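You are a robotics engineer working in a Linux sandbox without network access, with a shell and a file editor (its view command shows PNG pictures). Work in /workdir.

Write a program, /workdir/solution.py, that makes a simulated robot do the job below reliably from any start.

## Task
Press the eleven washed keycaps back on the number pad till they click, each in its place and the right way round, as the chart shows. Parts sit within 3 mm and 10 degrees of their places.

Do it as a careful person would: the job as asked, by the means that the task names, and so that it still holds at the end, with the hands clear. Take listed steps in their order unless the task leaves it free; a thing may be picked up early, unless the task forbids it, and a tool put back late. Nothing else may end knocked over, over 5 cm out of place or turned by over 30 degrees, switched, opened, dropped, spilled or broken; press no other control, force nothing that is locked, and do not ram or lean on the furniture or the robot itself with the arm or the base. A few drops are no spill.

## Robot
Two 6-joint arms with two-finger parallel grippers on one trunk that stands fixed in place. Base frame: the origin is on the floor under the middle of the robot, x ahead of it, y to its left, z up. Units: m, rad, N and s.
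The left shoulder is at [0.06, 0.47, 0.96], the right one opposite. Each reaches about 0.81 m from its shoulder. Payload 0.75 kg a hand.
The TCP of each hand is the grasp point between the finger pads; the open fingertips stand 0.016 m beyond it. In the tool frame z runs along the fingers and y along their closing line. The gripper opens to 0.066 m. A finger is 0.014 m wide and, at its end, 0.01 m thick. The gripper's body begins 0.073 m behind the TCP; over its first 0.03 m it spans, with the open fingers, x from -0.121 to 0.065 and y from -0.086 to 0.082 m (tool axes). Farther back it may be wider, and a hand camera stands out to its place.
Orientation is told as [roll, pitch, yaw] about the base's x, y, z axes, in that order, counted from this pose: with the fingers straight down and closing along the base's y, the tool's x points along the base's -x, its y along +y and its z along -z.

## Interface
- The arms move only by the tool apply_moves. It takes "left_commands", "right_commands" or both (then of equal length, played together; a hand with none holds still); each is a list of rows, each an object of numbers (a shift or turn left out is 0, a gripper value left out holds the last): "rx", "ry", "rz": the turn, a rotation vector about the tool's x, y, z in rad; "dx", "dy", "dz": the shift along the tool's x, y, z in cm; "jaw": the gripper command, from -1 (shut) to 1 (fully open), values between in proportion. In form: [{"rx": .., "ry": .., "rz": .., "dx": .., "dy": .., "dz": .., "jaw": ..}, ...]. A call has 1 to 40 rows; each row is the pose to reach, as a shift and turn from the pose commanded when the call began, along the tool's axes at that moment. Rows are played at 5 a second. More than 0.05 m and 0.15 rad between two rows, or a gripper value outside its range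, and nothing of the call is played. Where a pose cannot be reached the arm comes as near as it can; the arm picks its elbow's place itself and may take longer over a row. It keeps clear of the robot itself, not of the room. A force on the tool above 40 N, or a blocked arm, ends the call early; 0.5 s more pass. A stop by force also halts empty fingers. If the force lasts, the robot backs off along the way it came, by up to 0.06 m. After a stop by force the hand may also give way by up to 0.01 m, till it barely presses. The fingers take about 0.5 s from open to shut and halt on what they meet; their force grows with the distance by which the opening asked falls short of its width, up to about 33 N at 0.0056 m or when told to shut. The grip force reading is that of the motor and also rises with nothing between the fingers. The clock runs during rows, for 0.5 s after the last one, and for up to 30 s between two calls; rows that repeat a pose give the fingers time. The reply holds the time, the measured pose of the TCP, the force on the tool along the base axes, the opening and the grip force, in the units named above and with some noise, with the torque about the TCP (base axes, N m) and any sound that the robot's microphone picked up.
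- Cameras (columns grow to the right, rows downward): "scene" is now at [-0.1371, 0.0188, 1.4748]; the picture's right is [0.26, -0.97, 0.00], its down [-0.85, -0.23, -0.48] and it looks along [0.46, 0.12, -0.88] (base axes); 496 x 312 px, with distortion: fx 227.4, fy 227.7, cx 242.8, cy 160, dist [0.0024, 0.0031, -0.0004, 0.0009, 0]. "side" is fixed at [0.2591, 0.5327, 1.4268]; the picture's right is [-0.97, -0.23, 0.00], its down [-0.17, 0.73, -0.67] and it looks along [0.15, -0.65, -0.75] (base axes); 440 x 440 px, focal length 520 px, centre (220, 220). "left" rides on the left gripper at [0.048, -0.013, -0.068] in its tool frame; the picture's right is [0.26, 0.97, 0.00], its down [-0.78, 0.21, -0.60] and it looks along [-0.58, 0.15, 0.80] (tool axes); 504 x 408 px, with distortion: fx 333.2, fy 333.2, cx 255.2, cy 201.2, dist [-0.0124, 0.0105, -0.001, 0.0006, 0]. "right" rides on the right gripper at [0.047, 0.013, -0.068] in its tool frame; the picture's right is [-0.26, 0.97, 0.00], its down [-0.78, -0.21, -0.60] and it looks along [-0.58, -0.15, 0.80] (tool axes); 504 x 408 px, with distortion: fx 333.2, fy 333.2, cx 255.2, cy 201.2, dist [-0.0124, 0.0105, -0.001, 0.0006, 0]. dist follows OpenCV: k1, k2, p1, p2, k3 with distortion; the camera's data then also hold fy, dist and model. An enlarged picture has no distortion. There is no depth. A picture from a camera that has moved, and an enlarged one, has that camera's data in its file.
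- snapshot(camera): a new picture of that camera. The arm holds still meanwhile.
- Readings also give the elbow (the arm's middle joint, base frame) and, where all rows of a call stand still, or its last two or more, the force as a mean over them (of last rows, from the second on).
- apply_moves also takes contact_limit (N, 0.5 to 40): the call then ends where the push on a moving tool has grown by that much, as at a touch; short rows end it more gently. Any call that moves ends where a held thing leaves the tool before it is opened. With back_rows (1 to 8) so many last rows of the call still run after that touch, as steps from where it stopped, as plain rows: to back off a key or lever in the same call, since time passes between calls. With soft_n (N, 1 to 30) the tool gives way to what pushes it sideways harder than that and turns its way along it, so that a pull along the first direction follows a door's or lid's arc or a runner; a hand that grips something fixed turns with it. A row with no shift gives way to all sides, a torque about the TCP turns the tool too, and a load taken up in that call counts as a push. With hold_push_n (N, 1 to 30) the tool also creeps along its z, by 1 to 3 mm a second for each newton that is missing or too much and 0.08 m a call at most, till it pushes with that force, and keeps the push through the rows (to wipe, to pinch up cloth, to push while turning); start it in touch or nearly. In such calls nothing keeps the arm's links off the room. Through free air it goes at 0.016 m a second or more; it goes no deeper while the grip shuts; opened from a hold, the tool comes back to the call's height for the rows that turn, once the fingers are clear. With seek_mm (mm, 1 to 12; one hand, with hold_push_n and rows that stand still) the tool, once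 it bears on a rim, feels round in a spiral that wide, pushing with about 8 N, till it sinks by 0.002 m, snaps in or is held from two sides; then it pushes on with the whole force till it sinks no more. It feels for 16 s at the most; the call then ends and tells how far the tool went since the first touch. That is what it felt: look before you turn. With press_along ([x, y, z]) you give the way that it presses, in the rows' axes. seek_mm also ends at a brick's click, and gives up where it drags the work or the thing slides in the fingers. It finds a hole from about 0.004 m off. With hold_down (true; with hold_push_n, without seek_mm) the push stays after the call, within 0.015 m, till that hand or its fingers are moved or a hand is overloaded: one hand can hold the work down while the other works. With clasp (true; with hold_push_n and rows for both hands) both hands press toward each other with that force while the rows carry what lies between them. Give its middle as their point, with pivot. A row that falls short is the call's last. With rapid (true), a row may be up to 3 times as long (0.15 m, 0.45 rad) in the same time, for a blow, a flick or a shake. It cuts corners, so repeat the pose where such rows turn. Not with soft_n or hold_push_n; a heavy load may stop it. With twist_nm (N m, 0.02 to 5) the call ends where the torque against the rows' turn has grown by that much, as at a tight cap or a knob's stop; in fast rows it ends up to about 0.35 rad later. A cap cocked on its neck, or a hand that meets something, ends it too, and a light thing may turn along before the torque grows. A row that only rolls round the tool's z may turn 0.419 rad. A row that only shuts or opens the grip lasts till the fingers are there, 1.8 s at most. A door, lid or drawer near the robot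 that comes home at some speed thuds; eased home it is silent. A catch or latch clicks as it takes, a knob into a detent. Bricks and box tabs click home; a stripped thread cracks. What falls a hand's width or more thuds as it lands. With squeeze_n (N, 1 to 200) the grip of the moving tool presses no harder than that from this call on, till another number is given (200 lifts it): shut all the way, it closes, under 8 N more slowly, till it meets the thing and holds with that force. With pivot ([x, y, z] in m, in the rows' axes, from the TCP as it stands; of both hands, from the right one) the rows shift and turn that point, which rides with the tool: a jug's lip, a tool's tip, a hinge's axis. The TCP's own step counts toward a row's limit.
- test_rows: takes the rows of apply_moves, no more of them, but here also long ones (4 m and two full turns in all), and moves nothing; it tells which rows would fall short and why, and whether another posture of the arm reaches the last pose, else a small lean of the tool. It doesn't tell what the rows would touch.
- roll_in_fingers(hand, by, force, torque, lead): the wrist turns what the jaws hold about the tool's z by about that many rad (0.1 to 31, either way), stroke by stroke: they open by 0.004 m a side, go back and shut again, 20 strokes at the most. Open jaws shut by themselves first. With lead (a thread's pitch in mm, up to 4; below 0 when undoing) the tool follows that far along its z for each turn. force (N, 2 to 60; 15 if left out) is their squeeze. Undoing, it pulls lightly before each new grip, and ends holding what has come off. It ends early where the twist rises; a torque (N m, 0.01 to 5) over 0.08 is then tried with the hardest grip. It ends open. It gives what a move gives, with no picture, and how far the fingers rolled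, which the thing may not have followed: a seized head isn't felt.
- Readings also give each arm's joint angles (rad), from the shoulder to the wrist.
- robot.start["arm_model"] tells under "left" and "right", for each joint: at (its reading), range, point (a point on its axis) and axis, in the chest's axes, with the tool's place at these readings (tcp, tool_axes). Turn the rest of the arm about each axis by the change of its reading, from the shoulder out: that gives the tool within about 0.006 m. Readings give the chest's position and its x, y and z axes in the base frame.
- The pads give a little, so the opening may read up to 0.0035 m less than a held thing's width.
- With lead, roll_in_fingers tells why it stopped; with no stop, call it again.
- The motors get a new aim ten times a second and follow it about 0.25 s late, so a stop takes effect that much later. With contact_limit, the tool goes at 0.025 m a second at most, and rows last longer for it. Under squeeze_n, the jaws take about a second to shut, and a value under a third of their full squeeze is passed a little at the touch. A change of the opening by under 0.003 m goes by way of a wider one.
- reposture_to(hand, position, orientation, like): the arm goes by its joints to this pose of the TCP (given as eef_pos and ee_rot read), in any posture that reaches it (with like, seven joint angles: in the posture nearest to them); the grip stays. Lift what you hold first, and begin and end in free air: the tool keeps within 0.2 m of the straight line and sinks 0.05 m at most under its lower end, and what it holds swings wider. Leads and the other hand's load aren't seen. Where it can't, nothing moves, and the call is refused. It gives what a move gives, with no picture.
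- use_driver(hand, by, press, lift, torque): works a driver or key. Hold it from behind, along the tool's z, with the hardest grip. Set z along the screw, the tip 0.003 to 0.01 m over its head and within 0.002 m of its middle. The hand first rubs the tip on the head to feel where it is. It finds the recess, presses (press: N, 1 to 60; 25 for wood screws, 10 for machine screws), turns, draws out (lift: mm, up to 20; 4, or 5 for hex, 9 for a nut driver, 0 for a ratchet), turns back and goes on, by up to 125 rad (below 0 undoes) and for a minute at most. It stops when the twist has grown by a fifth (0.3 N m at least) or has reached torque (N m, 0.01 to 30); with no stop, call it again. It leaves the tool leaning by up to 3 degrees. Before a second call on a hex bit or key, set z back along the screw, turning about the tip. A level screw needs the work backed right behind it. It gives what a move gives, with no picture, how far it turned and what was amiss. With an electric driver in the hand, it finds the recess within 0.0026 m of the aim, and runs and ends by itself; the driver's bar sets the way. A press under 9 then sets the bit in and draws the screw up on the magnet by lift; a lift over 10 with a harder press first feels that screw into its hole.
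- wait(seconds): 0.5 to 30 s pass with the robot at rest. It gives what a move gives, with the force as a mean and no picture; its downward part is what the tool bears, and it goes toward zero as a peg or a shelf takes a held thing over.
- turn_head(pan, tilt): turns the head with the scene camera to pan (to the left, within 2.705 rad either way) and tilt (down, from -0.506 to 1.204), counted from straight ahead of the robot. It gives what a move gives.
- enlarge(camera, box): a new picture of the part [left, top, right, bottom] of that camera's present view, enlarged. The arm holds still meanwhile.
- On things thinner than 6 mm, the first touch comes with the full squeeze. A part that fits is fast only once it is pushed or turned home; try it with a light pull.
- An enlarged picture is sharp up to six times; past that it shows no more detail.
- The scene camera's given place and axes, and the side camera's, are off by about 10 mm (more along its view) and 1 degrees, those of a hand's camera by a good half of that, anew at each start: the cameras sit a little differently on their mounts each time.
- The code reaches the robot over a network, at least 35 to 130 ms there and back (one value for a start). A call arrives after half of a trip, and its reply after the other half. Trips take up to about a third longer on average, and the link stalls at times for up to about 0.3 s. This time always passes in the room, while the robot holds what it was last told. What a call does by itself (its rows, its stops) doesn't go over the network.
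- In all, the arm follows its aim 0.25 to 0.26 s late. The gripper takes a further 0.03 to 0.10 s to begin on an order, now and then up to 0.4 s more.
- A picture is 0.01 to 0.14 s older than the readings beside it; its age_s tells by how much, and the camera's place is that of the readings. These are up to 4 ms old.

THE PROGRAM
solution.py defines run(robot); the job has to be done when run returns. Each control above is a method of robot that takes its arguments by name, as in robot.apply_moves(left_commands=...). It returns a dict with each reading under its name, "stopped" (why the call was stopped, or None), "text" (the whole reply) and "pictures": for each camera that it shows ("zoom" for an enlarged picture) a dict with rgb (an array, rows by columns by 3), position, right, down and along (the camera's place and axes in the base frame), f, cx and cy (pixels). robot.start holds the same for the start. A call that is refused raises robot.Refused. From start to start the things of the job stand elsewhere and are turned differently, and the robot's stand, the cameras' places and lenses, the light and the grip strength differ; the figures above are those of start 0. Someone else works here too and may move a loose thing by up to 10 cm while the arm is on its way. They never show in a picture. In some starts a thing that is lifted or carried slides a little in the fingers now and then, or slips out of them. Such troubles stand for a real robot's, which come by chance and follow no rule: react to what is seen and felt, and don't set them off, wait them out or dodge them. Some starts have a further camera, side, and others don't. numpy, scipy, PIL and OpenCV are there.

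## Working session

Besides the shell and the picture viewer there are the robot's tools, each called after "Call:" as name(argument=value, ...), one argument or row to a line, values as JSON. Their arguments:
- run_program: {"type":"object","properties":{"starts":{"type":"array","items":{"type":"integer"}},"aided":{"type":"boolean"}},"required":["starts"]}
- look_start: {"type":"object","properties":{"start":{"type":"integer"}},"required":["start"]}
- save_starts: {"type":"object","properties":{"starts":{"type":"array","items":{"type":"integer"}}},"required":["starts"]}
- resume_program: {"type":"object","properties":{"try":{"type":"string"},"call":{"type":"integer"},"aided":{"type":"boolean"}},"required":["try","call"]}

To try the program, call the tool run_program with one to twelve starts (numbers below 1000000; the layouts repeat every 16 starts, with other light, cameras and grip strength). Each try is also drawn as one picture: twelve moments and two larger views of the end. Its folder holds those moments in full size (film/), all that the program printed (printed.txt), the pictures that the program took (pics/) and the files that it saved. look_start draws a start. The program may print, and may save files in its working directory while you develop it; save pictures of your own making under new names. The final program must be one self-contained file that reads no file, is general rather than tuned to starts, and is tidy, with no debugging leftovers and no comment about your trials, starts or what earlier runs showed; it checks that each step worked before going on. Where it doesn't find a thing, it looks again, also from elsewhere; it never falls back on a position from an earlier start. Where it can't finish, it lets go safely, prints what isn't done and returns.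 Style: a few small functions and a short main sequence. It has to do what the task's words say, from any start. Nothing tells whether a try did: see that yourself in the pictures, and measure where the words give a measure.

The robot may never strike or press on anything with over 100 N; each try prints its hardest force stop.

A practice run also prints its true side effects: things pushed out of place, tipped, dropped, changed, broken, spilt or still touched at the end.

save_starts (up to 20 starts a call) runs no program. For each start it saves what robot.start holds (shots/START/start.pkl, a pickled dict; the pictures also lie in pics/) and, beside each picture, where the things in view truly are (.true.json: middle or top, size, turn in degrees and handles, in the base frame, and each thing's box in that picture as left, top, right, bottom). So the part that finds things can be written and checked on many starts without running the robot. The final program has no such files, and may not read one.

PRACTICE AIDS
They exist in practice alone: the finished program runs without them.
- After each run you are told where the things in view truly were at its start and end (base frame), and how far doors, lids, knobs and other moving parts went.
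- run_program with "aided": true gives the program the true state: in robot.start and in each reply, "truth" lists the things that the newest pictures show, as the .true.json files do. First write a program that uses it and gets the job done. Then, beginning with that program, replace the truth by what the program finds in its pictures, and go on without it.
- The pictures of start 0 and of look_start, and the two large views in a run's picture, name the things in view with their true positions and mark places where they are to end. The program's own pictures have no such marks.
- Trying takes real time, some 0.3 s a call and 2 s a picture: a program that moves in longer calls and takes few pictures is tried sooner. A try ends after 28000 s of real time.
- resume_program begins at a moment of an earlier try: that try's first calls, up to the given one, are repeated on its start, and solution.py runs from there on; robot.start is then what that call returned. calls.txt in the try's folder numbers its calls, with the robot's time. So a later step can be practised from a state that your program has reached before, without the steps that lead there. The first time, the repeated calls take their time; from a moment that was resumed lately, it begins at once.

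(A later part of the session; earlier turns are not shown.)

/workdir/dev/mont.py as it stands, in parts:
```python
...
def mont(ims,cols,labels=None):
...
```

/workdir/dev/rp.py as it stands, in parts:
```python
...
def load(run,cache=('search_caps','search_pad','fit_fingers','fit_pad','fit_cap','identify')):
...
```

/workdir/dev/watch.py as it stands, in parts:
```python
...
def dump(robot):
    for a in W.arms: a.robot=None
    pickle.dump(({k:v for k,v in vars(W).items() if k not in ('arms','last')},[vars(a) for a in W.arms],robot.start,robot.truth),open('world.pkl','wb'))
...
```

Call:
run_program(
  starts=[3,5,11,13,14],
  aided=true,
)

```text
start 3: the program ran to its end; ended at 697 s after 362 calls; force stops 0; side effects: none; picture: runs/022_start3/film.png
truly, at the start (base frame, m): number pad middle [0.349, 0.018, 0.754], turned -100.0 degrees; nine keycap middle [0.465, 0.041, 0.746], turned -143.0 degrees; eight keycap middle [0.274, 0.189, 0.746], turned -155.0 degrees; seven keycap middle [0.352, -0.067, 0.746], turned -92.0 degrees; six keycap middle [0.445, -0.011, 0.746], turned 88.0 degrees; five keycap middle [0.293, 0.145, 0.746], turned 90.0 degrees; four keycap middle [0.281, -0.143, 0.746], turned 53.0 degrees; three keycap middle [0.364, 0.183, 0.746], turned 105.0 degrees; two keycap middle [0.246, -0.019, 0.746], turned 6.0 degrees; one keycap middle [0.351, 0.132, 0.746], turned 83.0 degrees; point keycap middle [0.441, 0.123, 0.746], turned -76.0 degrees; zero keycap middle [0.453, -0.118, 0.746], turned 175.0 degrees; small gold heatsink middle [0.418, 0.29, 0.747], turned -82.0 degrees; blue network card middle [0.472, 0.356, 0.786], turned -90.0 degrees; new clock cell middle [0.383, 0.364, 0.758], turned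 -90.0 degrees; key layout chart middle [0.619, 0.119, 0.873], turned -98.0 degrees
truly, at the end (base frame, m): 
284 #155   click n1 F [0.0, 1.2, 10.8]
 284 #155 == 8 left cost 0.5 yaw -180 lean 0 ro at [277. 190.] 
 297 #164   held yaw 179 lean -1 roll -1 xy [-0.8  0.1] low -8.3 w 16.1 n3
 311 #175   let go yaw 180 lean -0 roll 10 xy [-0.5  0.2] low -9.3 from xyz [ 0.1 -0.1  9.6] rot [-0. -0.  0.] elbow 0.91 n4
 317 #180   lies xyz [0.  0.1 1.2] rot [-0. -0.  0.] ([365.0, 27.0, 764.0], 0, -100.0, 0.77)
 322 #183   click n1 F [2.0, -2.6, 7.8]
 322 #183 == 5 left cost 0.0 yaw -90 lean 0 rol at [297. 146.] 
 336 #192   held yaw -90 lean 1 roll -1 xy [ 0.1 -1.2] low -7.7 w 16.2 n3
 347 #196 dropped 5 True True
 353 #199   state 5 ([351.0, 11.0, 765.0], 58, 176.0, 0.778) rel pad [18.  8. -4.]
 367 #209 == 9 right cost 4.5 yaw 0 lean 23 roll at [469.  43.] 
 395 #221   held yaw 1 lean 23 roll 0 xy [-4.1 -0.2] low -8.2 w 16.6 n2
 406 #224 dropped 9 False False
 418 #228   state 9 ([317.0, 206.0, 748.0], 100, -15.0, 0.758) rel pad [-167.  -63.  -21.]
 433 #235 == 6 right cost 2.0 yaw -90 lean -16 r at [449.  -9.] 
 457 #248   held yaw -90 lean -16 roll 1 xy [-0.2 -5.3] low -8.9 w 15.9 n4
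 468 #252 dropped 6 False True
 472 #254   state 6 ([424.0, 131.0, 746.0], 180, 71.0, 0.751) rel pad [-114.   56.  -23.]
 492 #262 == 0 right cost 1.1 yaw -180 lean -23  at [ 458. -116.] 
 522 #278   held yaw 180 lean -23 roll 1 xy [-5.   0.1] low -9.6 w 16.3 n7
 528 #281 dropped 0 True False
 532 #283   state 0 ([159.0, 47.0, 54.0], 100, -25.0, 0.064) rel pad [  19. -188. -715.]
 532 #283 == . left cost 0.5 yaw -90 lean 0 rol at [445. 124.] 
 549 #290   SETBACK the fingers do not get down beside the cap
 551 #291 == 4 right cost 1.2 yaw 0 lean 16 roll at [ 286. -142.] 
 572 #302   held yaw -1 lean 17 roll -1 xy [-6.  -0.1] low -8.0 w 16.3 n5
 581 #305 dropped 4 True False
 588 #308   state 4 ([281.0, -143.0, 746.0], 0, 53.0, 0.751) rel pad [182. -32. -23.]
 606 #318 found False [np.str_('4')]
 606 #318 == 7 right cost 1.3 yaw -180 lean -16  at [357. -66.] 
 618 #326   held yaw 180 lean -16 roll 0 xy [-5.8  0.3] low -7.9 w 15.5 n2
 627 #330 dropped 7 False True
 644 #335   state 7 ([352.0, -67.0, 746.0], 0, -92.0, 0.751) rel pad [ 94.  24. -23.]
 653 #338 found True []
 653 #338 == 7 right cost 1.3 yaw -180 lean -16  at [ 304. -118.] 
 668 #347   held yaw 180 lean -16 roll -1 xy [-5.3  0.2] low -8.4 w 15.6 n2
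 676 #350 dropped 7 True False
 680 #352   state 7 ([352.0, -67.0, 746.0], 0, -92.0, 0.751) rel pad [ 94.  24. -23.]
 696 #362 found False [np.str_('7')]
calls 362 pictures 121 cpu 73

start 5: the program ran to its end; ended at 765 s after 397 calls; force stops 0; side effects: none; picture: runs/022_start5/film.png
truly, at the start (base frame, m): number pad middle [0.446, -0.036, 0.754], turned -66.0 degrees; nine keycap middle [0.473, 0.076, 0.746], turned 170.0 degrees; eight keycap middle [0.467, 0.196, 0.746], turned -163.0 degrees; seven keycap middle [0.502, -0.179, 0.746], turned 74.0 degrees; six keycap middle [0.399, -0.129, 0.746], turned 4.0 degrees; five keycap middle [0.365, 0.092, 0.746], turned -168.0 degrees; four keycap middle [0.412, -0.19, 0.746], turned -174.0 degrees; three keycap middle [0.357, 0.174, 0.746], turned 22.0 degrees; two keycap middle [0.368, -0.196, 0.746], turned 118.0 degrees; one keycap middle [0.489, 0.134, 0.746], turned 51.0 degrees; point keycap middle [0.531, 0.167, 0.746], turned 128.0 degrees; zero keycap middle [0.545, -0.15, 0.746], turned 91.0 degrees; new memory stick middle [0.38, 0.33, 0.763], turned -90.0 degrees; new memory stick middle [0.42, 0.33, 0.763], turned -90.0 degrees; small gold heatsink middle [0.518, 0.24, 0.747], turned -82.0 degrees; new clock cell middle [0.483, 0.314, 0.758], turned -90.0 degrees
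truly, at the end (base frame, m): number pad middle [0.445, -0.038, 0.754], turned -65.0 degrees; nine keycap middle [0.388, 0.048, 0.746], turned -174.0 degrees; eight keycap middle [0.455, -0.023, 0.763], turned -64.0 degrees; seven keycap middle [0.53, -0.11, 0.746], turned -50.0 degrees; six keycap middle [0.439, -0.045, 0.767], turned -13.0 degrees; five keycap middle [0.431, 0.086, 0.746], turned -150.0 degrees; four keycap middle [0.421, -0.017, 0.765], turned 20.0 degrees; three keycap middle [0.523, 0.082, 0.748], turned 29.0 degrees; two keycap middle [0.42, -0.039, 0.763], turned -65.0 degrees; one keycap middle [0.338, -0.004, 0.746], turned 96.0 degrees; point keycap middle [0.476, 0.11, 0.746], turned 60.0 degrees; zero keycap middle [0.454, -0.188, 0.746], turned -97.0 degrees; new memory stick middle [0.38, 0.33, 0.763], turned -90.0 degrees; new memory stick middle [0.42, 0.33, 0.763], turned -90.0 degrees; red graphics card middle [0.54, 0.373, 0.786], turned -90.0 degrees; new clock cell middle [0.483, 0.314, 0.758], turned -90.0 degrees
  held yaw -0 lean -23 roll 0 xy [ 4.9 -0.2] low -9.2 w 16.2 n2
 365 #193 dropped 5 False False
 371 #196   state 5 ([431.0, 86.0, 746.0], 180, -150.0, 0.751) rel pad [-109.   43.  -23.]
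 384 #203 == 0 right cost 0.8 yaw 90 lean 0 roll at [ 549. -145.] 
 415 #221   held yaw 90 lean -0 roll 0 xy [0.1 0.9] low -8.6 w 35.7 n5
 425 #224 dropped 0 True False
 428 #226   state 0 ([325.0, -87.0, 746.0], 0, -81.0, 0.751) rel pad [   3. -126.  -23.]
 430 #228 found True []
 430 #228 == 1 left cost 0.8 yaw 0 lean -16 rol at [490. 139.] 
 449 #238   held yaw -0 lean -16 roll 1 xy [5. 0.] low -7.5 w 15.3 n2
 456 #241 dropped 1 True False
 460 #243   state 1 ([338.0, -4.0, 746.0], 180, 96.0, 0.751) rel pad [-67. -80. -23.]
 473 #250 == 7 right cost 2.4 yaw -180 lean -16  at [ 505. -174.] 
 507 #268   held yaw -180 lean -16 roll 0 xy [-5.5  0.2] low -8.4 w 15.5 n9
 520 #272 dropped 7 False False
 527 #275   state 7 ([530.0, -110.0, 746.0], 0, -50.0, 0.751) rel pad [111.  50. -23.]
 529 #277 found True []
 529 #277 == 6 right cost 0.9 yaw 90 lean 0 roll at [ 402. -124.] 
 546 #287   held yaw 90 lean -0 roll 0 xy [-0.  -0.4] low -7.4 w 15.7 n4
 553 #290 dropped 6 True True
 557 #292   state 6 ([439.0, -45.0, 767.0], 101, -13.0, 0.78) rel pad [13. -5. -2.]
 571 #302 == 9 left cost 0.2 yaw 0 lean 0 roll  at [474.  80.] RELAY
 596 #315   held yaw 0 lean -1 roll 2 xy [-0.4  0.2] low -8.1 w 15.8 n4
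 609 #319 dropped 9 False False
 615 #322   state 9 ([388.0, 48.0, 746.0], 0, -174.0, 0.751) rel pad [-93. -12. -23.]
 617 #324 found True []
 617 #324 == 3 left cost 1.2 yaw 0 lean -23 rol at [358. 178.] 
 642 #338   held yaw 1 lean -23 roll 1 xy [6.5 0. ] low -8.5 w 15.5 n7
 653 #341 dropped 3 False False
 658 #344   state 3 ([523.0, 82.0, 748.0], 100, 29.0, 0.758) rel pad [-66. 124. -21.]
 672 #351 == . left cost 1.1 yaw -180 lean -23  at [540. 125.] RELAY
 695 #365   held yaw -180 lean -23 roll -0 xy [-5.7 -0.1] low -8.1 w 15.5 n7
 708 #368   let go yaw -180 lean -23 roll -0 xy [-5.7 -0.1] low -8.1 from xyz [-133.2  132.9  -15.4] rot [ -0.  -1. 124.] elbow 1.16 n1
 716 #373   state . ([476.0, 110.0, 746.0], 0, 60.0, 0.751) rel pad [-112.   94.  -23.]
 719 #375 found True []
 719 #375 == 0 right cost 0.0 yaw 90 lean 0 roll at [328. -83.] 
 743 #388   held yaw 90 lean 0 roll -0 xy [ 0.1 -0.7] low -7.3 w 35.0 n5
 755 #392 dropped 0 False True
 762 #395   state 0 ([454.0, -188.0, 746.0], 0, -97.0, 0.751) rel pad [149. -52. -23.]
 765 #397 found True []
calls 397 pictures 120 cpu 77

start 11: the program ran to its end; ended at 827 s after 429 calls; force stops 0; side effects: none; picture: runs/022_start11/film.png
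truly, at the start (base frame, m): number pad middle [0.5, -0.156, 0.754], turned -2.0 degrees; nine keycap middle [0.499, -0.036, 0.746], turned -124.0 degrees; eight keycap middle [0.514, 0.049, 0.746], turned -136.0 degrees; seven keycap middle [0.37, -0.225, 0.746], turned -46.0 degrees; six keycap middle [0.476, -0.301, 0.746], turned 20.0 degrees; five keycap middle [0.313, -0.014, 0.746], turned 158.0 degrees; four keycap middle [0.421, -0.161, 0.746], turned 78.0 degrees; three keycap middle [0.367, 0.105, 0.746], turned 71.0 degrees; two keycap middle [0.327, -0.161, 0.746], turned -97.0 degrees; one keycap middle [0.379, -0.094, 0.746], turned -56.0 degrees; point keycap middle [0.558, 0.085, 0.746], turned -62.0 degrees; zero keycap middle [0.551, -0.273, 0.746], turned -169.0 degrees; small gold heatsink middle [0.468, 0.14, 0.747], turned -82.0 degrees; new memory stick middle [0.37, 0.23, 0.763], turned -90.0 degrees; new memory stick middle [0.33, 0.23, 0.763], turned -90.0 degrees; new clock cell middle [0.433, 0.214, 0.758], turned -90.0 degrees
truly, at the end (base frame, m): number pad middle [0.5, -0.156, 0.754], turned -2.0 degrees; nine keycap middle [0.51, -0.151, 0.765], turned 76.0 degrees; eight keycap middle [0.491, -0.14, 0.763], turned -2.0 degrees; seven keycap middle [0.472, -0.14, 0.763], turned -3.0 degrees; six keycap middle [0.381, -0.223, 0.746], turned 126.0 degrees; five keycap middle [0.345, -0.035, 0.746], turned 41.0 degrees; four keycap middle [0.339, 0.003, 0.746], turned 101.0 degrees; three keycap middle [0.582, -0.01, 0.748], turned 90.0 degrees; two keycap middle [0.49, -0.178, 0.764], turned -94.0 degrees; one keycap middle [0.47, -0.178, 0.763], turned -2.0 degrees; point keycap middle [0.537, -0.249, 0.748], turned -44.0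 degrees; zero keycap middle [0.464, -0.241, 0.748], turned -69.0 degrees; new memory stick middle [0.33, 0.23, 0.763], turned -90.0 degrees; new memory stick middle [0.37, 0.23, 0.763], turned -90.0 degrees; red graphics card middle [0.49, 0.273, 0.786], turned -90.0 degrees; key layout chart middle [0.693, -0.132, 0.873], turned -90.0 degrees
yaw -90 lean -0 roll -1 xy [0.  0.6] low -7.9 w 16.0 n3
 499 #259 dropped 5 False False
 505 #262   state 5 ([357.0, -38.0, 746.0], 0, -124.0, 0.751) rel pad [-138.  116.  -23.]
 508 #264 found True []
 508 #264 == 9 right cost 1.0 yaw -180 lean -16  at [502. -33.] RELAY
 528 #275   held yaw -180 lean -16 roll -0 xy [-5.9  0.1] low -7.4 w 15.3 n5
 539 #279 dropped 9 True True
 546 #282   state 9 ([509.0, -151.0, 765.0], 114, 76.0, 0.779) rel pad [18.  8. -4.]
 561 #292 == . left cost 4.5 yaw 72 lean -30 ro at [560.  87.] RELAY
 581 #302   held yaw 87 lean -29 roll 2 xy [0.3 5.6] low -8.5 w 15.7 n2
 592 #305   let go yaw 87 lean -29 roll 2 xy [0.3 5.6] low -8.5 from xyz [-71.  158.  -16.4] rot [  -2.   -2. -177.] elbow 1.01 n1
 606 #311   state . ([443.0, -36.0, 746.0], 0, -178.0, 0.751) rel pad [-52. 121. -23.]
 609 #313 found True []
 609 #313 == 6 right cost 0.0 yaw 0 lean 0 roll  at [ 479. -299.] 
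 628 #324   held yaw -0 lean -0 roll -1 xy [ 1.1 -0.3] low -8.4 w 15.8 n5
 635 #327 dropped 6 False False
 639 #329   state 6 ([356.0, -174.0, 746.0], 0, -5.0, 0.751) rel pad [-134.  -20.  -23.]
 642 #331 found True []
 642 #331 == 2 right cost 0.5 yaw 90 lean 0 roll at [ 329. -158.] 
 655 #339   held yaw 90 lean -0 roll 1 xy [0.2 0.1] low -7.7 w 15.5 n2
 663 #342 dropped 2 True False
 668 #344   state 2 ([492.0, -179.0, 764.0], 20, -114.0, 0.774) rel pad [  2. -20.  -5.]
 682 #354 == 3 right cost 1.6 yaw 0 lean -30 rol at [368. 106.] 
 699 #364   held yaw -0 lean -30 roll 0 xy [ 4.6 -0.2] low -7.9 w 15.1 n3
 704 #366 dropped 3 False False
 708 #368   state 3 ([582.0, -10.0, 748.0], 100, 90.0, 0.758) rel pad [ 86. 152. -21.]
 716 #374 == 5 right cost 0.0 yaw 90 lean 0 roll at [359. -37.] 
 731 #383   held yaw 90 lean 0 roll -0 xy [0.1 0.7] low -7.8 w 16.0 n3
 741 #387 dropped 5 False True
 746 #389   state 5 ([345.0, -35.0, 746.0], 0, 41.0, 0.751) rel pad [-150.  119.  -23.]
 749 #391 found True []
 749 #391 == . right cost 0.5 yaw 0 lean 0 roll  at [445. -34.] 
 767 #401   held yaw 0 lean -0 roll 2 xy [1.1 0.1] low -9.1 w 16.6 n3
 778 #404 dropped . True False
 782 #406   state . ([537.0, -249.0, 748.0], 100, -44.0, 0.758) rel pad [ 50. -89. -21.]
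 797 #413 == 6 right cost 0.0 yaw 0 lean 0 roll  at [ 359. -172.] 
 811 #422   held yaw -0 lean -0 roll -0 xy [ 1.3 -0.1] low -7.7 w 15.8 n3
 819 #425 dropped 6 False False
 824 #427   state 6 ([381.0, -223.0, 746.0], 0, 126.0, 0.751) rel pad [-107.  -68.  -23.]
 827 #429 found True []
calls 429 pictures 143 cpu 83

start 13: the program ran to its end; ended at 720 s after 378 calls; force stops 0; side effects: none; picture: runs/022_start13/film.png
truly, at the start (base frame, m): number pad middle [0.418, 0.08, 0.754], turned -90.0 degrees; nine keycap middle [0.484, 0.241, 0.746], turned -112.0 degrees; eight keycap middle [0.315, 0.281, 0.746], turned 17.0 degrees; seven keycap middle [0.379, -0.063, 0.746], turned -169.0 degrees; six keycap middle [0.417, -0.119, 0.746], turned 148.0 degrees; five keycap middle [0.414, 0.256, 0.746], turned 25.0 degrees; four keycap middle [0.305, 0.096, 0.746], turned -164.0 degrees; three keycap middle [0.456, 0.187, 0.746], turned 1.0 degrees; two keycap middle [0.336, -0.054, 0.746], turned 104.0 degrees; one keycap middle [0.318, 0.022, 0.746], turned 51.0 degrees; point keycap middle [0.554, 0.267, 0.746], turned 26.0 degrees; zero keycap middle [0.539, 0.107, 0.746], turned 55.0 degrees; small gold heatsink middle [0.468, 0.34, 0.747], turned -82.0 degrees; new memory stick middle [0.33, 0.43, 0.763], turned -90.0 degrees; new memory stick middle [0.37, 0.43, 0.763], turned -90.0 degrees; new clock cell middle [0.433, 0.414, 0.758], turned -90.0 degrees
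truly, at the end (base frame, m): number pad middle [0.418, 0.08, 0.754], turned -90.0 degrees; nine keycap middle [0.292, -0.099, 0.748], turned -101.0 degrees; eight keycap middle [0.433, 0.09, 0.763], turned -90.0 degrees; seven keycap middle [0.433, 0.109, 0.763], turned -90.0 degrees; six keycap middle [0.405, 0.08, 0.762], turned 135.0 degrees; five keycap middle [0.415, 0.256, 0.746], turned 26.0 degrees; four keycap middle [0.436, 0.206, 0.748], turned -19.0 degrees; three keycap middle [0.434, -0.082, 0.748], turned -106.0 degrees; two keycap middle [0.377, 0.081, 0.761], turned 91.0 degrees; one keycap middle [0.312, 0.166, 0.746], turned -121.0 degrees; point keycap middle [0.553, 0.143, 0.748], turned -21.0 degrees; zero keycap middle [0.382, -0.122, 0.746], turned 28.0 degrees; small gold heatsink middle [0.468, 0.34, 0.747], turned -82.0 degrees; new memory stick middle [0.33, 0.43, 0.763], turned -90.0 degrees; new memory stick middle [0.37, 0.43, 0.763], turned -90.0 degrees; new clock cell middle [0.433, 0.414, 0.758], turned -90.0 degrees
n -30 r at [541. 113.] 
 376 #203   held yaw -90 lean -30 roll 0 xy [-0.2 -4.1] low -9.1 w 35.5 n3
 382 #205 dropped 0 False False
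 386 #207   state 0 ([382.0, -122.0, 746.0], 180, 28.0, 0.751) rel pad [212. -33. -23.]
 405 #215 == 6 right cost 1.8 yaw -180 lean -30  at [ 421. -115.] 
 420 #225   held yaw -179 lean -30 roll -0 xy [-5.8  0.1] low -8.8 w 16.0 n4
 431 #229 dropped 6 True True
 442 #233   state 6 ([405.0, 80.0, 762.0], 151, 135.0, 0.773) rel pad [ 10. -10.  -7.]
 456 #243 == 4 left cost 0.0 yaw 90 lean 0 roll at [307.  98.] 
 469 #251   held yaw 90 lean -1 roll -0 xy [0.1 1.1] low -8.4 w 16.3 n2
 474 #253 dropped 4 True False
 477 #255   state 4 ([431.0, 206.0, 746.0], 0, 149.0, 0.751) rel pad [-116.   16.  -23.]
 480 #257 found True []
 480 #257 == 3 left cost 0.0 yaw 0 lean 0 roll  at [457. 191.] 
 493 #265   held yaw -0 lean 0 roll 0 xy [ 0.8 -0.2] low -8.3 w 16.2 n2
 501 #268 dropped 3 False False
 508 #271   state 3 ([434.0, -82.0, 748.0], 100, -106.0, 0.758) rel pad [172.  19. -21.]
 528 #280 == 1 left cost 0.0 yaw 0 lean 0 roll  at [321.  24.] 
 548 #291   held yaw 0 lean 0 roll 0 xy [-0.7  0. ] low -8.2 w 16.4 n2
 557 #294 dropped 1 True False
 561 #296   state 1 ([405.0, 195.0, 746.0], 0, 153.0, 0.751) rel pad [-106.  -10.  -23.]
 564 #298 found True []
 564 #298 == 9 left cost 0.5 yaw 0 lean 0 roll  at [484. 245.] 
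 578 #306   held yaw -0 lean -0 roll 0 xy [-0.2 -0.1] low -7.4 w 16.3 n2
 585 #309 dropped 9 False True
 590 #311   state 9 ([292.0, -99.0, 748.0], 100, -101.0, 0.758) rel pad [ 188. -123.  -21.]
 609 #319 == 4 left cost 0.0 yaw 90 lean 0 roll at [434. 216.] 
 635 #333   held yaw 90 lean -0 roll 0 xy [ 0.1 -0.2] low -8.5 w 16.5 n5
 639 #334   SETBACK stopped in row 14 (left hand): the held thing left the tool; the commanded pose is now the measured one
 647 #339   state 4 ([436.0, 206.0, 748.0], 100, -19.0, 0.758) rel pad [-116.   21.  -21.]
 661 #346 == 1 left cost 0.0 yaw 90 lean 0 roll at [406. 199.] 
 671 #354   held yaw 90 lean -0 roll -0 xy [0.1 0.5] low -8.3 w 16.6 n2
 680 #357 dropped 1 True False
 684 #359   state 1 ([389.0, 144.0, 746.0], 0, 59.0, 0.751) rel pad [-54. -26. -23.]
 687 #361 found True []
 687 #361 == 1 left cost 2.7 yaw 18 lean 0 roll at [391. 147.] RELAY
 704 #371   held yaw 1 lean 0 roll 2 xy [-0.1  0.1] low -8.9 w 16.7 n3
 714 #374 dropped 1 False False
 717 #376   state 1 ([312.0, 166.0, 746.0], 0, -121.0, 0.751) rel pad [ -76. -103.  -23.]
 720 #378 found True []
calls 378 pictures 128 cpu 73

start 14: the program ran to its end; ended at 810 s after 433 calls; force stops 0; side effects: none; picture: runs/022_start14/film.png
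truly, at the start (base frame, m): number pad middle [0.42, 0.104, 0.754], turned -87.0 degrees; nine keycap middle [0.528, 0.227, 0.746], turned -129.0 degrees; eight keycap middle [0.487, 0.185, 0.746], turned -119.0 degrees; seven keycap middle [0.471, 0.022, 0.746], turned -74.0 degrees; six keycap middle [0.302, 0.026, 0.746], turned -145.0 degrees; five keycap middle [0.372, 0.215, 0.746], turned -134.0 degrees; four keycap middle [0.379, -0.028, 0.746], turned -134.0 degrees; three keycap middle [0.409, 0.308, 0.746], turned -79.0 degrees; two keycap middle [0.475, -0.023, 0.746], turned 115.0 degrees; one keycap middle [0.319, 0.139, 0.746], turned -87.0 degrees; point keycap middle [0.475, 0.257, 0.746], turned -81.0 degrees; zero keycap middle [0.522, -0.021, 0.746], turned -65.0 degrees; small gold heatsink middle [0.468, 0.34, 0.747], turned -82.0 degrees; new memory stick middle [0.37, 0.43, 0.763], turned -90.0 degrees; new memory stick middle [0.33, 0.43, 0.763], turned -90.0 degrees; new clock cell middle [0.433, 0.414, 0.758], turned -90.0 degrees
truly, at the end (base frame, m): number pad middle [0.421, 0.097, 0.754], turned -86.0 degrees; nine keycap middle [0.435, 0.096, 0.763], turned -87.0 degrees; eight keycap middle [0.448, 0.163, 0.746], turned 21.0 degrees; seven keycap middle [0.435, 0.117, 0.765], turned -88.0 degrees; six keycap middle [0.389, 0.015, 0.746], turned -179.0 degrees; five keycap middle [0.416, 0.106, 0.763], turned -86.0 degrees; four keycap middle [0.358, -0.001, 0.746], turned 34.0 degrees; three keycap middle [0.368, -0.034, 0.746], turned 143.0 degrees; two keycap middle [0.389, 0.107, 0.762], turned -94.0 degrees; one keycap middle [0.365, 0.154, 0.746], turned -87.0 degrees; point keycap middle [0.379, 0.085, 0.763],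 turned -89.0 degrees; zero keycap middle [0.342, -0.011, 0.748], turned 148.0 degrees; key layout chart middle [0.682, 0.088, 0.873], turned -87.0 degrees; small gold heatsink middle [0.468, 0.34, 0.747], turned -82.0 degrees; new memory stick middle [0.33, 0.43, 0.763], turned -90.0 degrees; new memory stick middle [0.37, 0.43, 0.763], turned -90.0 degrees
12 #217 == 1 left cost 0.0 yaw 0 lean 0 roll  at [316. 137.] 
 434 #229   held yaw -0 lean 0 roll -0 xy [-0. -0.] low -7.5 w 15.9 n3
 442 #231   SETBACK stopped in row 6 (left hand): the held thing left the tool; the commanded pose is now the measured one
 448 #235   state 1 ([365.0, 154.0, 746.0], 180, -87.0, 0.751) rel pad [-51. -49. -23.]
 462 #242 == 7 left cost 1.4 yaw 0 lean -16 rol at [466.  18.] 
 478 #252   held yaw -1 lean -16 roll -0 xy [6.5 0.2] low -8.3 w 16.1 n4
 484 #254 dropped 7 True False
 489 #257   state 7 ([434.0, 116.0, 765.0], 14, -87.0, 0.773) rel pad [-9. 17. -4.]
 504 #267 == 8 left cost 0.5 yaw 0 lean 0 roll  at [484. 180.] 
 516 #275   held yaw -0 lean -0 roll 0 xy [ 0.3 -0.2] low -8.5 w 16.5 n2
 522 #278 dropped 8 True True
 525 #280   state 8 ([423.0, 116.0, 776.0], 17, -69.0, 0.785) rel pad [-9.  6.  7.]
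 540 #290 == 0 left cost 4.8 yaw 0 lean -30 rol at [518. -25.] 
 566 #306   held yaw -0 lean -30 roll 1 xy [ 3.8 -0.2] low -9.1 w 16.2 n6
 576 #309 dropped 0 False False
 583 #312   state 0 ([348.0, -5.0, 748.0], 100, 142.0, 0.758) rel pad [106. -77. -21.]
 597 #319 == 2 left cost 1.9 yaw -180 lean -23  at [472. -28.] 
 628 #338   held yaw 180 lean -23 roll -0 xy [-6.3  0.2] low -6.8 w 15.3 n9
 639 #342 dropped 2 True True
 646 #345   state 2 ([389.0, 107.0, 762.0], 44, -94.0, 0.773) rel pad [ -3. -28.  -7.]
 661 #355 == 4 left cost 0.5 yaw 90 lean 0 roll at [478. 227.] 
 684 #368   held yaw 90 lean -0 roll 0 xy [0.1 0.8] low -7.8 w 15.8 n7
 694 #371 dropped 4 False False
 698 #373   state 4 ([482.0, 2.0, 746.0], 0, -40.0, 0.751) rel pad [109.  57. -23.]
 701 #375 found True []
 701 #375 == 4 left cost 1.1 yaw 0 lean -23 rol at [479.  -2.] 
 724 #388   held yaw 0 lean -23 roll -0 xy [ 6.4 -0.1] low -7.8 w 15.7 n7
 735 #392 dropped 4 False True
 742 #395   state 4 ([468.0, 250.0, 746.0], 0, -148.0, 0.751) rel pad [-140.   61.  -23.]
 746 #397 found True []
 746 #397 == 4 left cost 0.0 yaw 0 lean 0 roll  at [467. 246.] 
 768 #409   held yaw -0 lean 0 roll -2 xy [ 0.5 -0. ] low -9.5 w 16.6 n5
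 774 #412 dropped 4 True True
 778 #414   state 4 ([407.0, 202.0, 746.0], 0, 129.0, 0.751) rel pad [-96.  -4. -23.]
 780 #416 found True []
 780 #416 == 4 left cost 0.0 yaw -180 lean 0 ro at [407. 199.] 
 796 #426   held yaw 180 lean 1 roll 0 xy [-0.  0.] low -7.6 w 15.9 n4
 803 #429 dropped 4 False True
 807 #431   state 4 ([358.0, -1.0, 746.0], 0, 34.0, 0.751) rel pad [103. -67. -23.]
 810 #433 found True []
calls 433 pictures 139 cpu 69
```

```bash
cd /workdir; grep -h "state\|SETBACK\|Error\|order" runs/022_*/printed.txt | cut -c1-130
```

```text
 164 #74 order [np.str_('7'), np.str_('8'), np.str_('1'), np.str_('0'), np.str_('4'), np.str_('5'), np.str_('9'), np.str_('.'), np
 411 #216   state 0 ([468.0, -236.0, 748.0], 100, -43.0, 0.758) rel pad [-20. -78. -21.]
 462 #240   state 4 ([339.0, 3.0, 746.0], 180, 101.0, 0.751) rel pad [-157.  156.  -23.]
 505 #262   state 5 ([357.0, -38.0, 746.0], 0, -124.0, 0.751) rel pad [-138.  116.  -23.]
 546 #282   state 9 ([509.0, -151.0, 765.0], 114, 76.0, 0.779) rel pad [18.  8. -4.]
 606 #311   state . ([443.0, -36.0, 746.0], 0, -178.0, 0.751) rel pad [-52. 121. -23.]
 639 #329   state 6 ([356.0, -174.0, 746.0], 0, -5.0, 0.751) rel pad [-134.  -20.  -23.]
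 668 #344   state 2 ([492.0, -179.0, 764.0], 20, -114.0, 0.774) rel pad [  2. -20.  -5.]
 708 #368   state 3 ([582.0, -10.0, 748.0], 100, 90.0, 0.758) rel pad [ 86. 152. -21.]
 746 #389   state 5 ([345.0, -35.0, 746.0], 0, 41.0, 0.751) rel pad [-150.  119.  -23.]
 782 #406   state . ([537.0, -249.0, 748.0], 100, -44.0, 0.758) rel pad [ 50. -89. -21.]
 824 #427   state 6 ([381.0, -223.0, 746.0], 0, 126.0, 0.751) rel pad [-107.  -68.  -23.]
 149 #64 order [np.str_('7'), np.str_('8'), np.str_('5'), np.str_('2'), np.str_('.'), np.str_('0'), np.str_('6'), np.str_('4'), np
 266 #142   SETBACK stopped in row 4 (left hand): the held thing left the tool; the commanded pose is now the measured one
 300 #159   state 2 ([377.0, 81.0, 761.0], 141, 94.0, 0.771) rel pad [  8. -38.  -8.]
 348 #187   state . ([553.0, 143.0, 748.0], 100, -21.0, 0.758) rel pad [-54. 138. -21.]
 386 #207   state 0 ([382.0, -122.0, 746.0], 180, 28.0, 0.751) rel pad [212. -33. -23.]
 442 #233   state 6 ([405.0, 80.0, 762.0], 151, 135.0, 0.773) rel pad [ 10. -10.  -7.]
 477 #255   state 4 ([431.0, 206.0, 746.0], 0, 149.0, 0.751) rel pad [-116.   16.  -23.]
 508 #271   state 3 ([434.0, -82.0, 748.0], 100, -106.0, 0.758) rel pad [172.  19. -21.]
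 561 #296   state 1 ([405.0, 195.0, 746.0], 0, 153.0, 0.751) rel pad [-106.  -10.  -23.]
 590 #311   state 9 ([292.0, -99.0, 748.0], 100, -101.0, 0.758) rel pad [ 188. -123.  -21.]
 639 #334   SETBACK stopped in row 14 (left hand): the held thing left the tool; the commanded pose is now the measured one
 647 #339   state 4 ([436.0, 206.0, 748.0], 100, -19.0, 0.758) rel pad [-116.   21.  -21.]
 684 #359   state 1 ([389.0, 144.0, 746.0], 0, 59.0, 0.751) rel pad [-54. -26. -23.]
 717 #376   state 1 ([312.0, 166.0, 746.0], 0, -121.0, 0.751) rel pad [ -76. -103.  -23.]
 118 #51 order [np.str_('6'), np.str_('.'), np.str_('5'), np.str_('9'), np.str_('4'), np.str_('3'), np.str_('1'), np.str_('7'), np
 149 #66   SETBACK the cap is not seen between the fingers
 185 #84   SETBACK stopped in row 5 (left hand): the held thing left the tool; the commanded pose is now the measured one
 333 #178   SETBACK the cap does not lie on its stem
 363 #193   state 4 ([479.0, 231.0, 746.0], 0, 141.0, 0.751) rel pad [-120.   70.  -23.]
 390 #208   state 3 ([368.0, -34.0, 746.0], 180, 143.0, 0.751) rel pad [136. -59. -23.]
 442 #231   SETBACK stopped in row 6 (left hand): the held thing left the tool; the commanded pose is now the measured one
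 448 #235   state 1 ([365.0, 154.0, 746.0], 180, -87.0, 0.751) rel pad [-51. -49. -23.]
 489 #257   state 7 ([434.0, 116.0, 765.0], 14, -87.0, 0.773) rel pad [-9. 17. -4.]
 525 #280   state 8 ([423.0, 116.0, 776.0], 17, -69.0, 0.785) rel pad [-9.  6.  7.]
 583 #312   state 0 ([348.0, -5.0, 748.0], 100, 142.0, 0.758) rel pad [106. -77. -21.]
 646 #345   state 2 ([389.0, 107.0, 762.0], 44, -94.0, 0.773) rel pad [ -3. -28.  -7.]
 698 #373   state 4 ([482.0, 2.0, 746.0], 0, -40.0, 0.751) rel pad [109.  57. -23.]
 742 #395   state 4 ([468.0, 250.0, 746.0], 0, -148.0, 0.751) rel pad [-140.   61.  -23.]
 778 #414   state 4 ([407.0, 202.0, 746.0], 0, 129.0, 0.751) rel pad [-96.  -4. -23.]
 807 #431   state 4 ([358.0, -1.0, 746.0], 0, 34.0, 0.751) rel pad [103. -67. -23.]
 125 #57 order [np.str_('3'), np.str_('1'), np.str_('2'), np.str_('8'), np.str_('5'), np.str_('9'), np.str_('6'), np.str_('0'), np
 154 #70   SETBACK stopped in row 10 (left hand): the held thing left the tool; the commanded pose is now the measured one
 213 #109   SETBACK the cap does not lie on its stem
 353 #199   state 5 ([351.0, 11.0, 765.0], 58, 176.0, 0.778) rel pad [18.  8. -4.]
 418 #228   state 9 ([317.0, 206.0, 748.0], 100, -15.0, 0.758) rel pad [-167.  -63.  -21.]
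 472 #254   state 6 ([424.0, 131.0, 746.0], 180, 71.0, 0.751) rel pad [-114.   56.  -23.]
 532 #283   state 0 ([159.0, 47.0, 54.0], 100, -25.0, 0.064) rel pad [  19. -188. -715.]
 549 #290   SETBACK the fingers do not get down beside the cap
 588 #308   state 4 ([281.0, -143.0, 746.0], 0, 53.0, 0.751) rel pad [182. -32. -23.]
 644 #335   state 7 ([352.0, -67.0, 746.0], 0, -92.0, 0.751) rel pad [ 94.  24. -23.]
 680 #352   state 7 ([352.0, -67.0, 746.0], 0, -92.0, 0.751) rel pad [ 94.  24. -23.]
 121 #56 order [np.str_('2'), np.str_('8'), np.str_('4'), np.str_('.'), np.str_('5'), np.str_('0'), np.str_('1'), np.str_('7'), np
 290 #153   state 4 ([421.0, -18.0, 765.0], 14, 21.0, 0.773) rel pad [-19. -10.  -4.]
 335 #178   state . ([539.0, 120.0, 746.0], 0, -165.0, 0.751) rel pad [-94. 155. -23.]
 371 #196   state 5 ([431.0, 86.0, 746.0], 180, -150.0, 0.751) rel pad [-109.   43.  -23.]
 428 #226   state 0 ([325.0, -87.0, 746.0], 0, -81.0, 0.751) rel pad [   3. -126.  -23.]
 460 #243   state 1 ([338.0, -4.0, 746.0], 180, 96.0, 0.751) rel pad [-67. -80. -23.]
 527 #275   state 7 ([530.0, -110.0, 746.0], 0, -50.0, 0.751) rel pad [111.  50. -23.]
 557 #292   state 6 ([439.0, -45.0, 767.0], 101, -13.0, 0.78) rel pad [13. -5. -2.]
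 615 #322   state 9 ([388.0, 48.0, 746.0], 0, -174.0, 0.751) rel pad [-93. -12. -23.]
 658 #344   state 3 ([523.0, 82.0, 748.0], 100, 29.0, 0.758) rel pad [-66. 124. -21.]
 716 #373   state . ([476.0, 110.0, 746.0], 0, 60.0, 0.751) rel pad [-112.   94.  -23.]
 762 #395   state 0 ([454.0, -188.0, 746.0], 0, -97.0, 0.751) rel pad [149. -52. -23.]
```

```bash
cd /workdir && cat > dev/d1.py <<'E'
import pickle,glob,sys,numpy as np,cv2
sys.path.insert(0,'dev'); from mont import mont
NAMES=dict(zip('0123456789.','zero one two three four five six seven eight nine point'.split()))
D=[]
for f in sorted(glob.glob('runs/022_*/data.pkl')):
    for d in pickle.load(open(f,'rb')):
        d['run']=f.split('/')[1]; d['name']=str(d['name']); d['t']=d['truth'][NAMES[d['name']]]; D.append(d)
pickle.dump(D,open('out/astray.pkl','wb')); print(len(D))
groups={}
for i,d in enumerate(D): groups.setdefault((d['run'],d['name'],d['t']['tilt']),[]).append(i)
for k,v in groups.items(): print(k[0][9:],k[1],k[2],v,[D[i]['ok'] for i in v],end=' | ')
pad=[v[min(1,len(v)-1)] for v in groups.values() if D[v[0]]['t']['centre'][2]>.755]
bench=[v[min(1,len(v)-1)] for v in groups.values() if D[v[0]]['t']['centre'][2]<=.755]
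def crop(i,s): 
    im=D[i]['pic']['rgb'][...,::-1]; h,w=im.shape[:2]; return cv2.resize(im[h//2-s:h//2+s,w//2-s:w//2+s],(250,250))
cv2.imwrite('out/m.png',mont([crop(i,130) for i in pad]+[crop(i,90) for i in bench[:24-len(pad)]],6,['%d %s t%d'%(i,D[i]['name'],D[i]['t']['tilt']) for i in pad+bench]))
E
python3 dev/d1.py
```

```text
81
11 0 100 [0, 1, 2] [None, None, None] | 11 4 180 [3, 4, 5] [None, None, None] | 11 9 114 [6, 7, 8] [True, True, True] | 11 2 20 [9, 10, 11] [True, True, True] | 11 3 100 [12, 13, 14] [None, None, None] | 11 . 100 [15, 16, 17] [None, None, None] | 13 2 141 [18, 19, 20] [True, True, True] | 13 . 100 [21, 22, 23] [None, None, None] | 13 0 180 [24, 25, 26] [None, None, None] | 13 6 151 [27, 28, 29] [True, True, True] | 13 3 100 [30, 31, 32] [None, None, None] | 13 9 100 [33, 34, 35] [None, None, None] | 13 4 100 [36, 37, 38] [None, None, None] | 14 3 180 [39, 40, 41] [None, None, None] | 14 1 180 [42, 43, 44] [None, None, None] | 14 7 14 [45, 46, 47] [True, True, True] | 14 8 17 [48, 49, 50] [True, True, True] | 14 0 100 [51, 52, 53] [None, None, None] | 14 2 44 [54, 55, 56] [True, True, True] | 3 5 58 [57, 58, 59] [True, True, True] | 3 9 100 [60, 61, 62] [None, None, None] | 3 6 180 [63, 64, 65] [None, None, None] | 5 4 14 [66, 67, 68] [True, True, True] | 5 5 180 [69, 70, 71] [None, None, None] | 5 1 180 [72, 73, 74] [None, None, None] | 5 6 101 [75, 76, 77] [True, True, True] | 5 3 100 [78, 79, 80] [None, None, None] | 
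```

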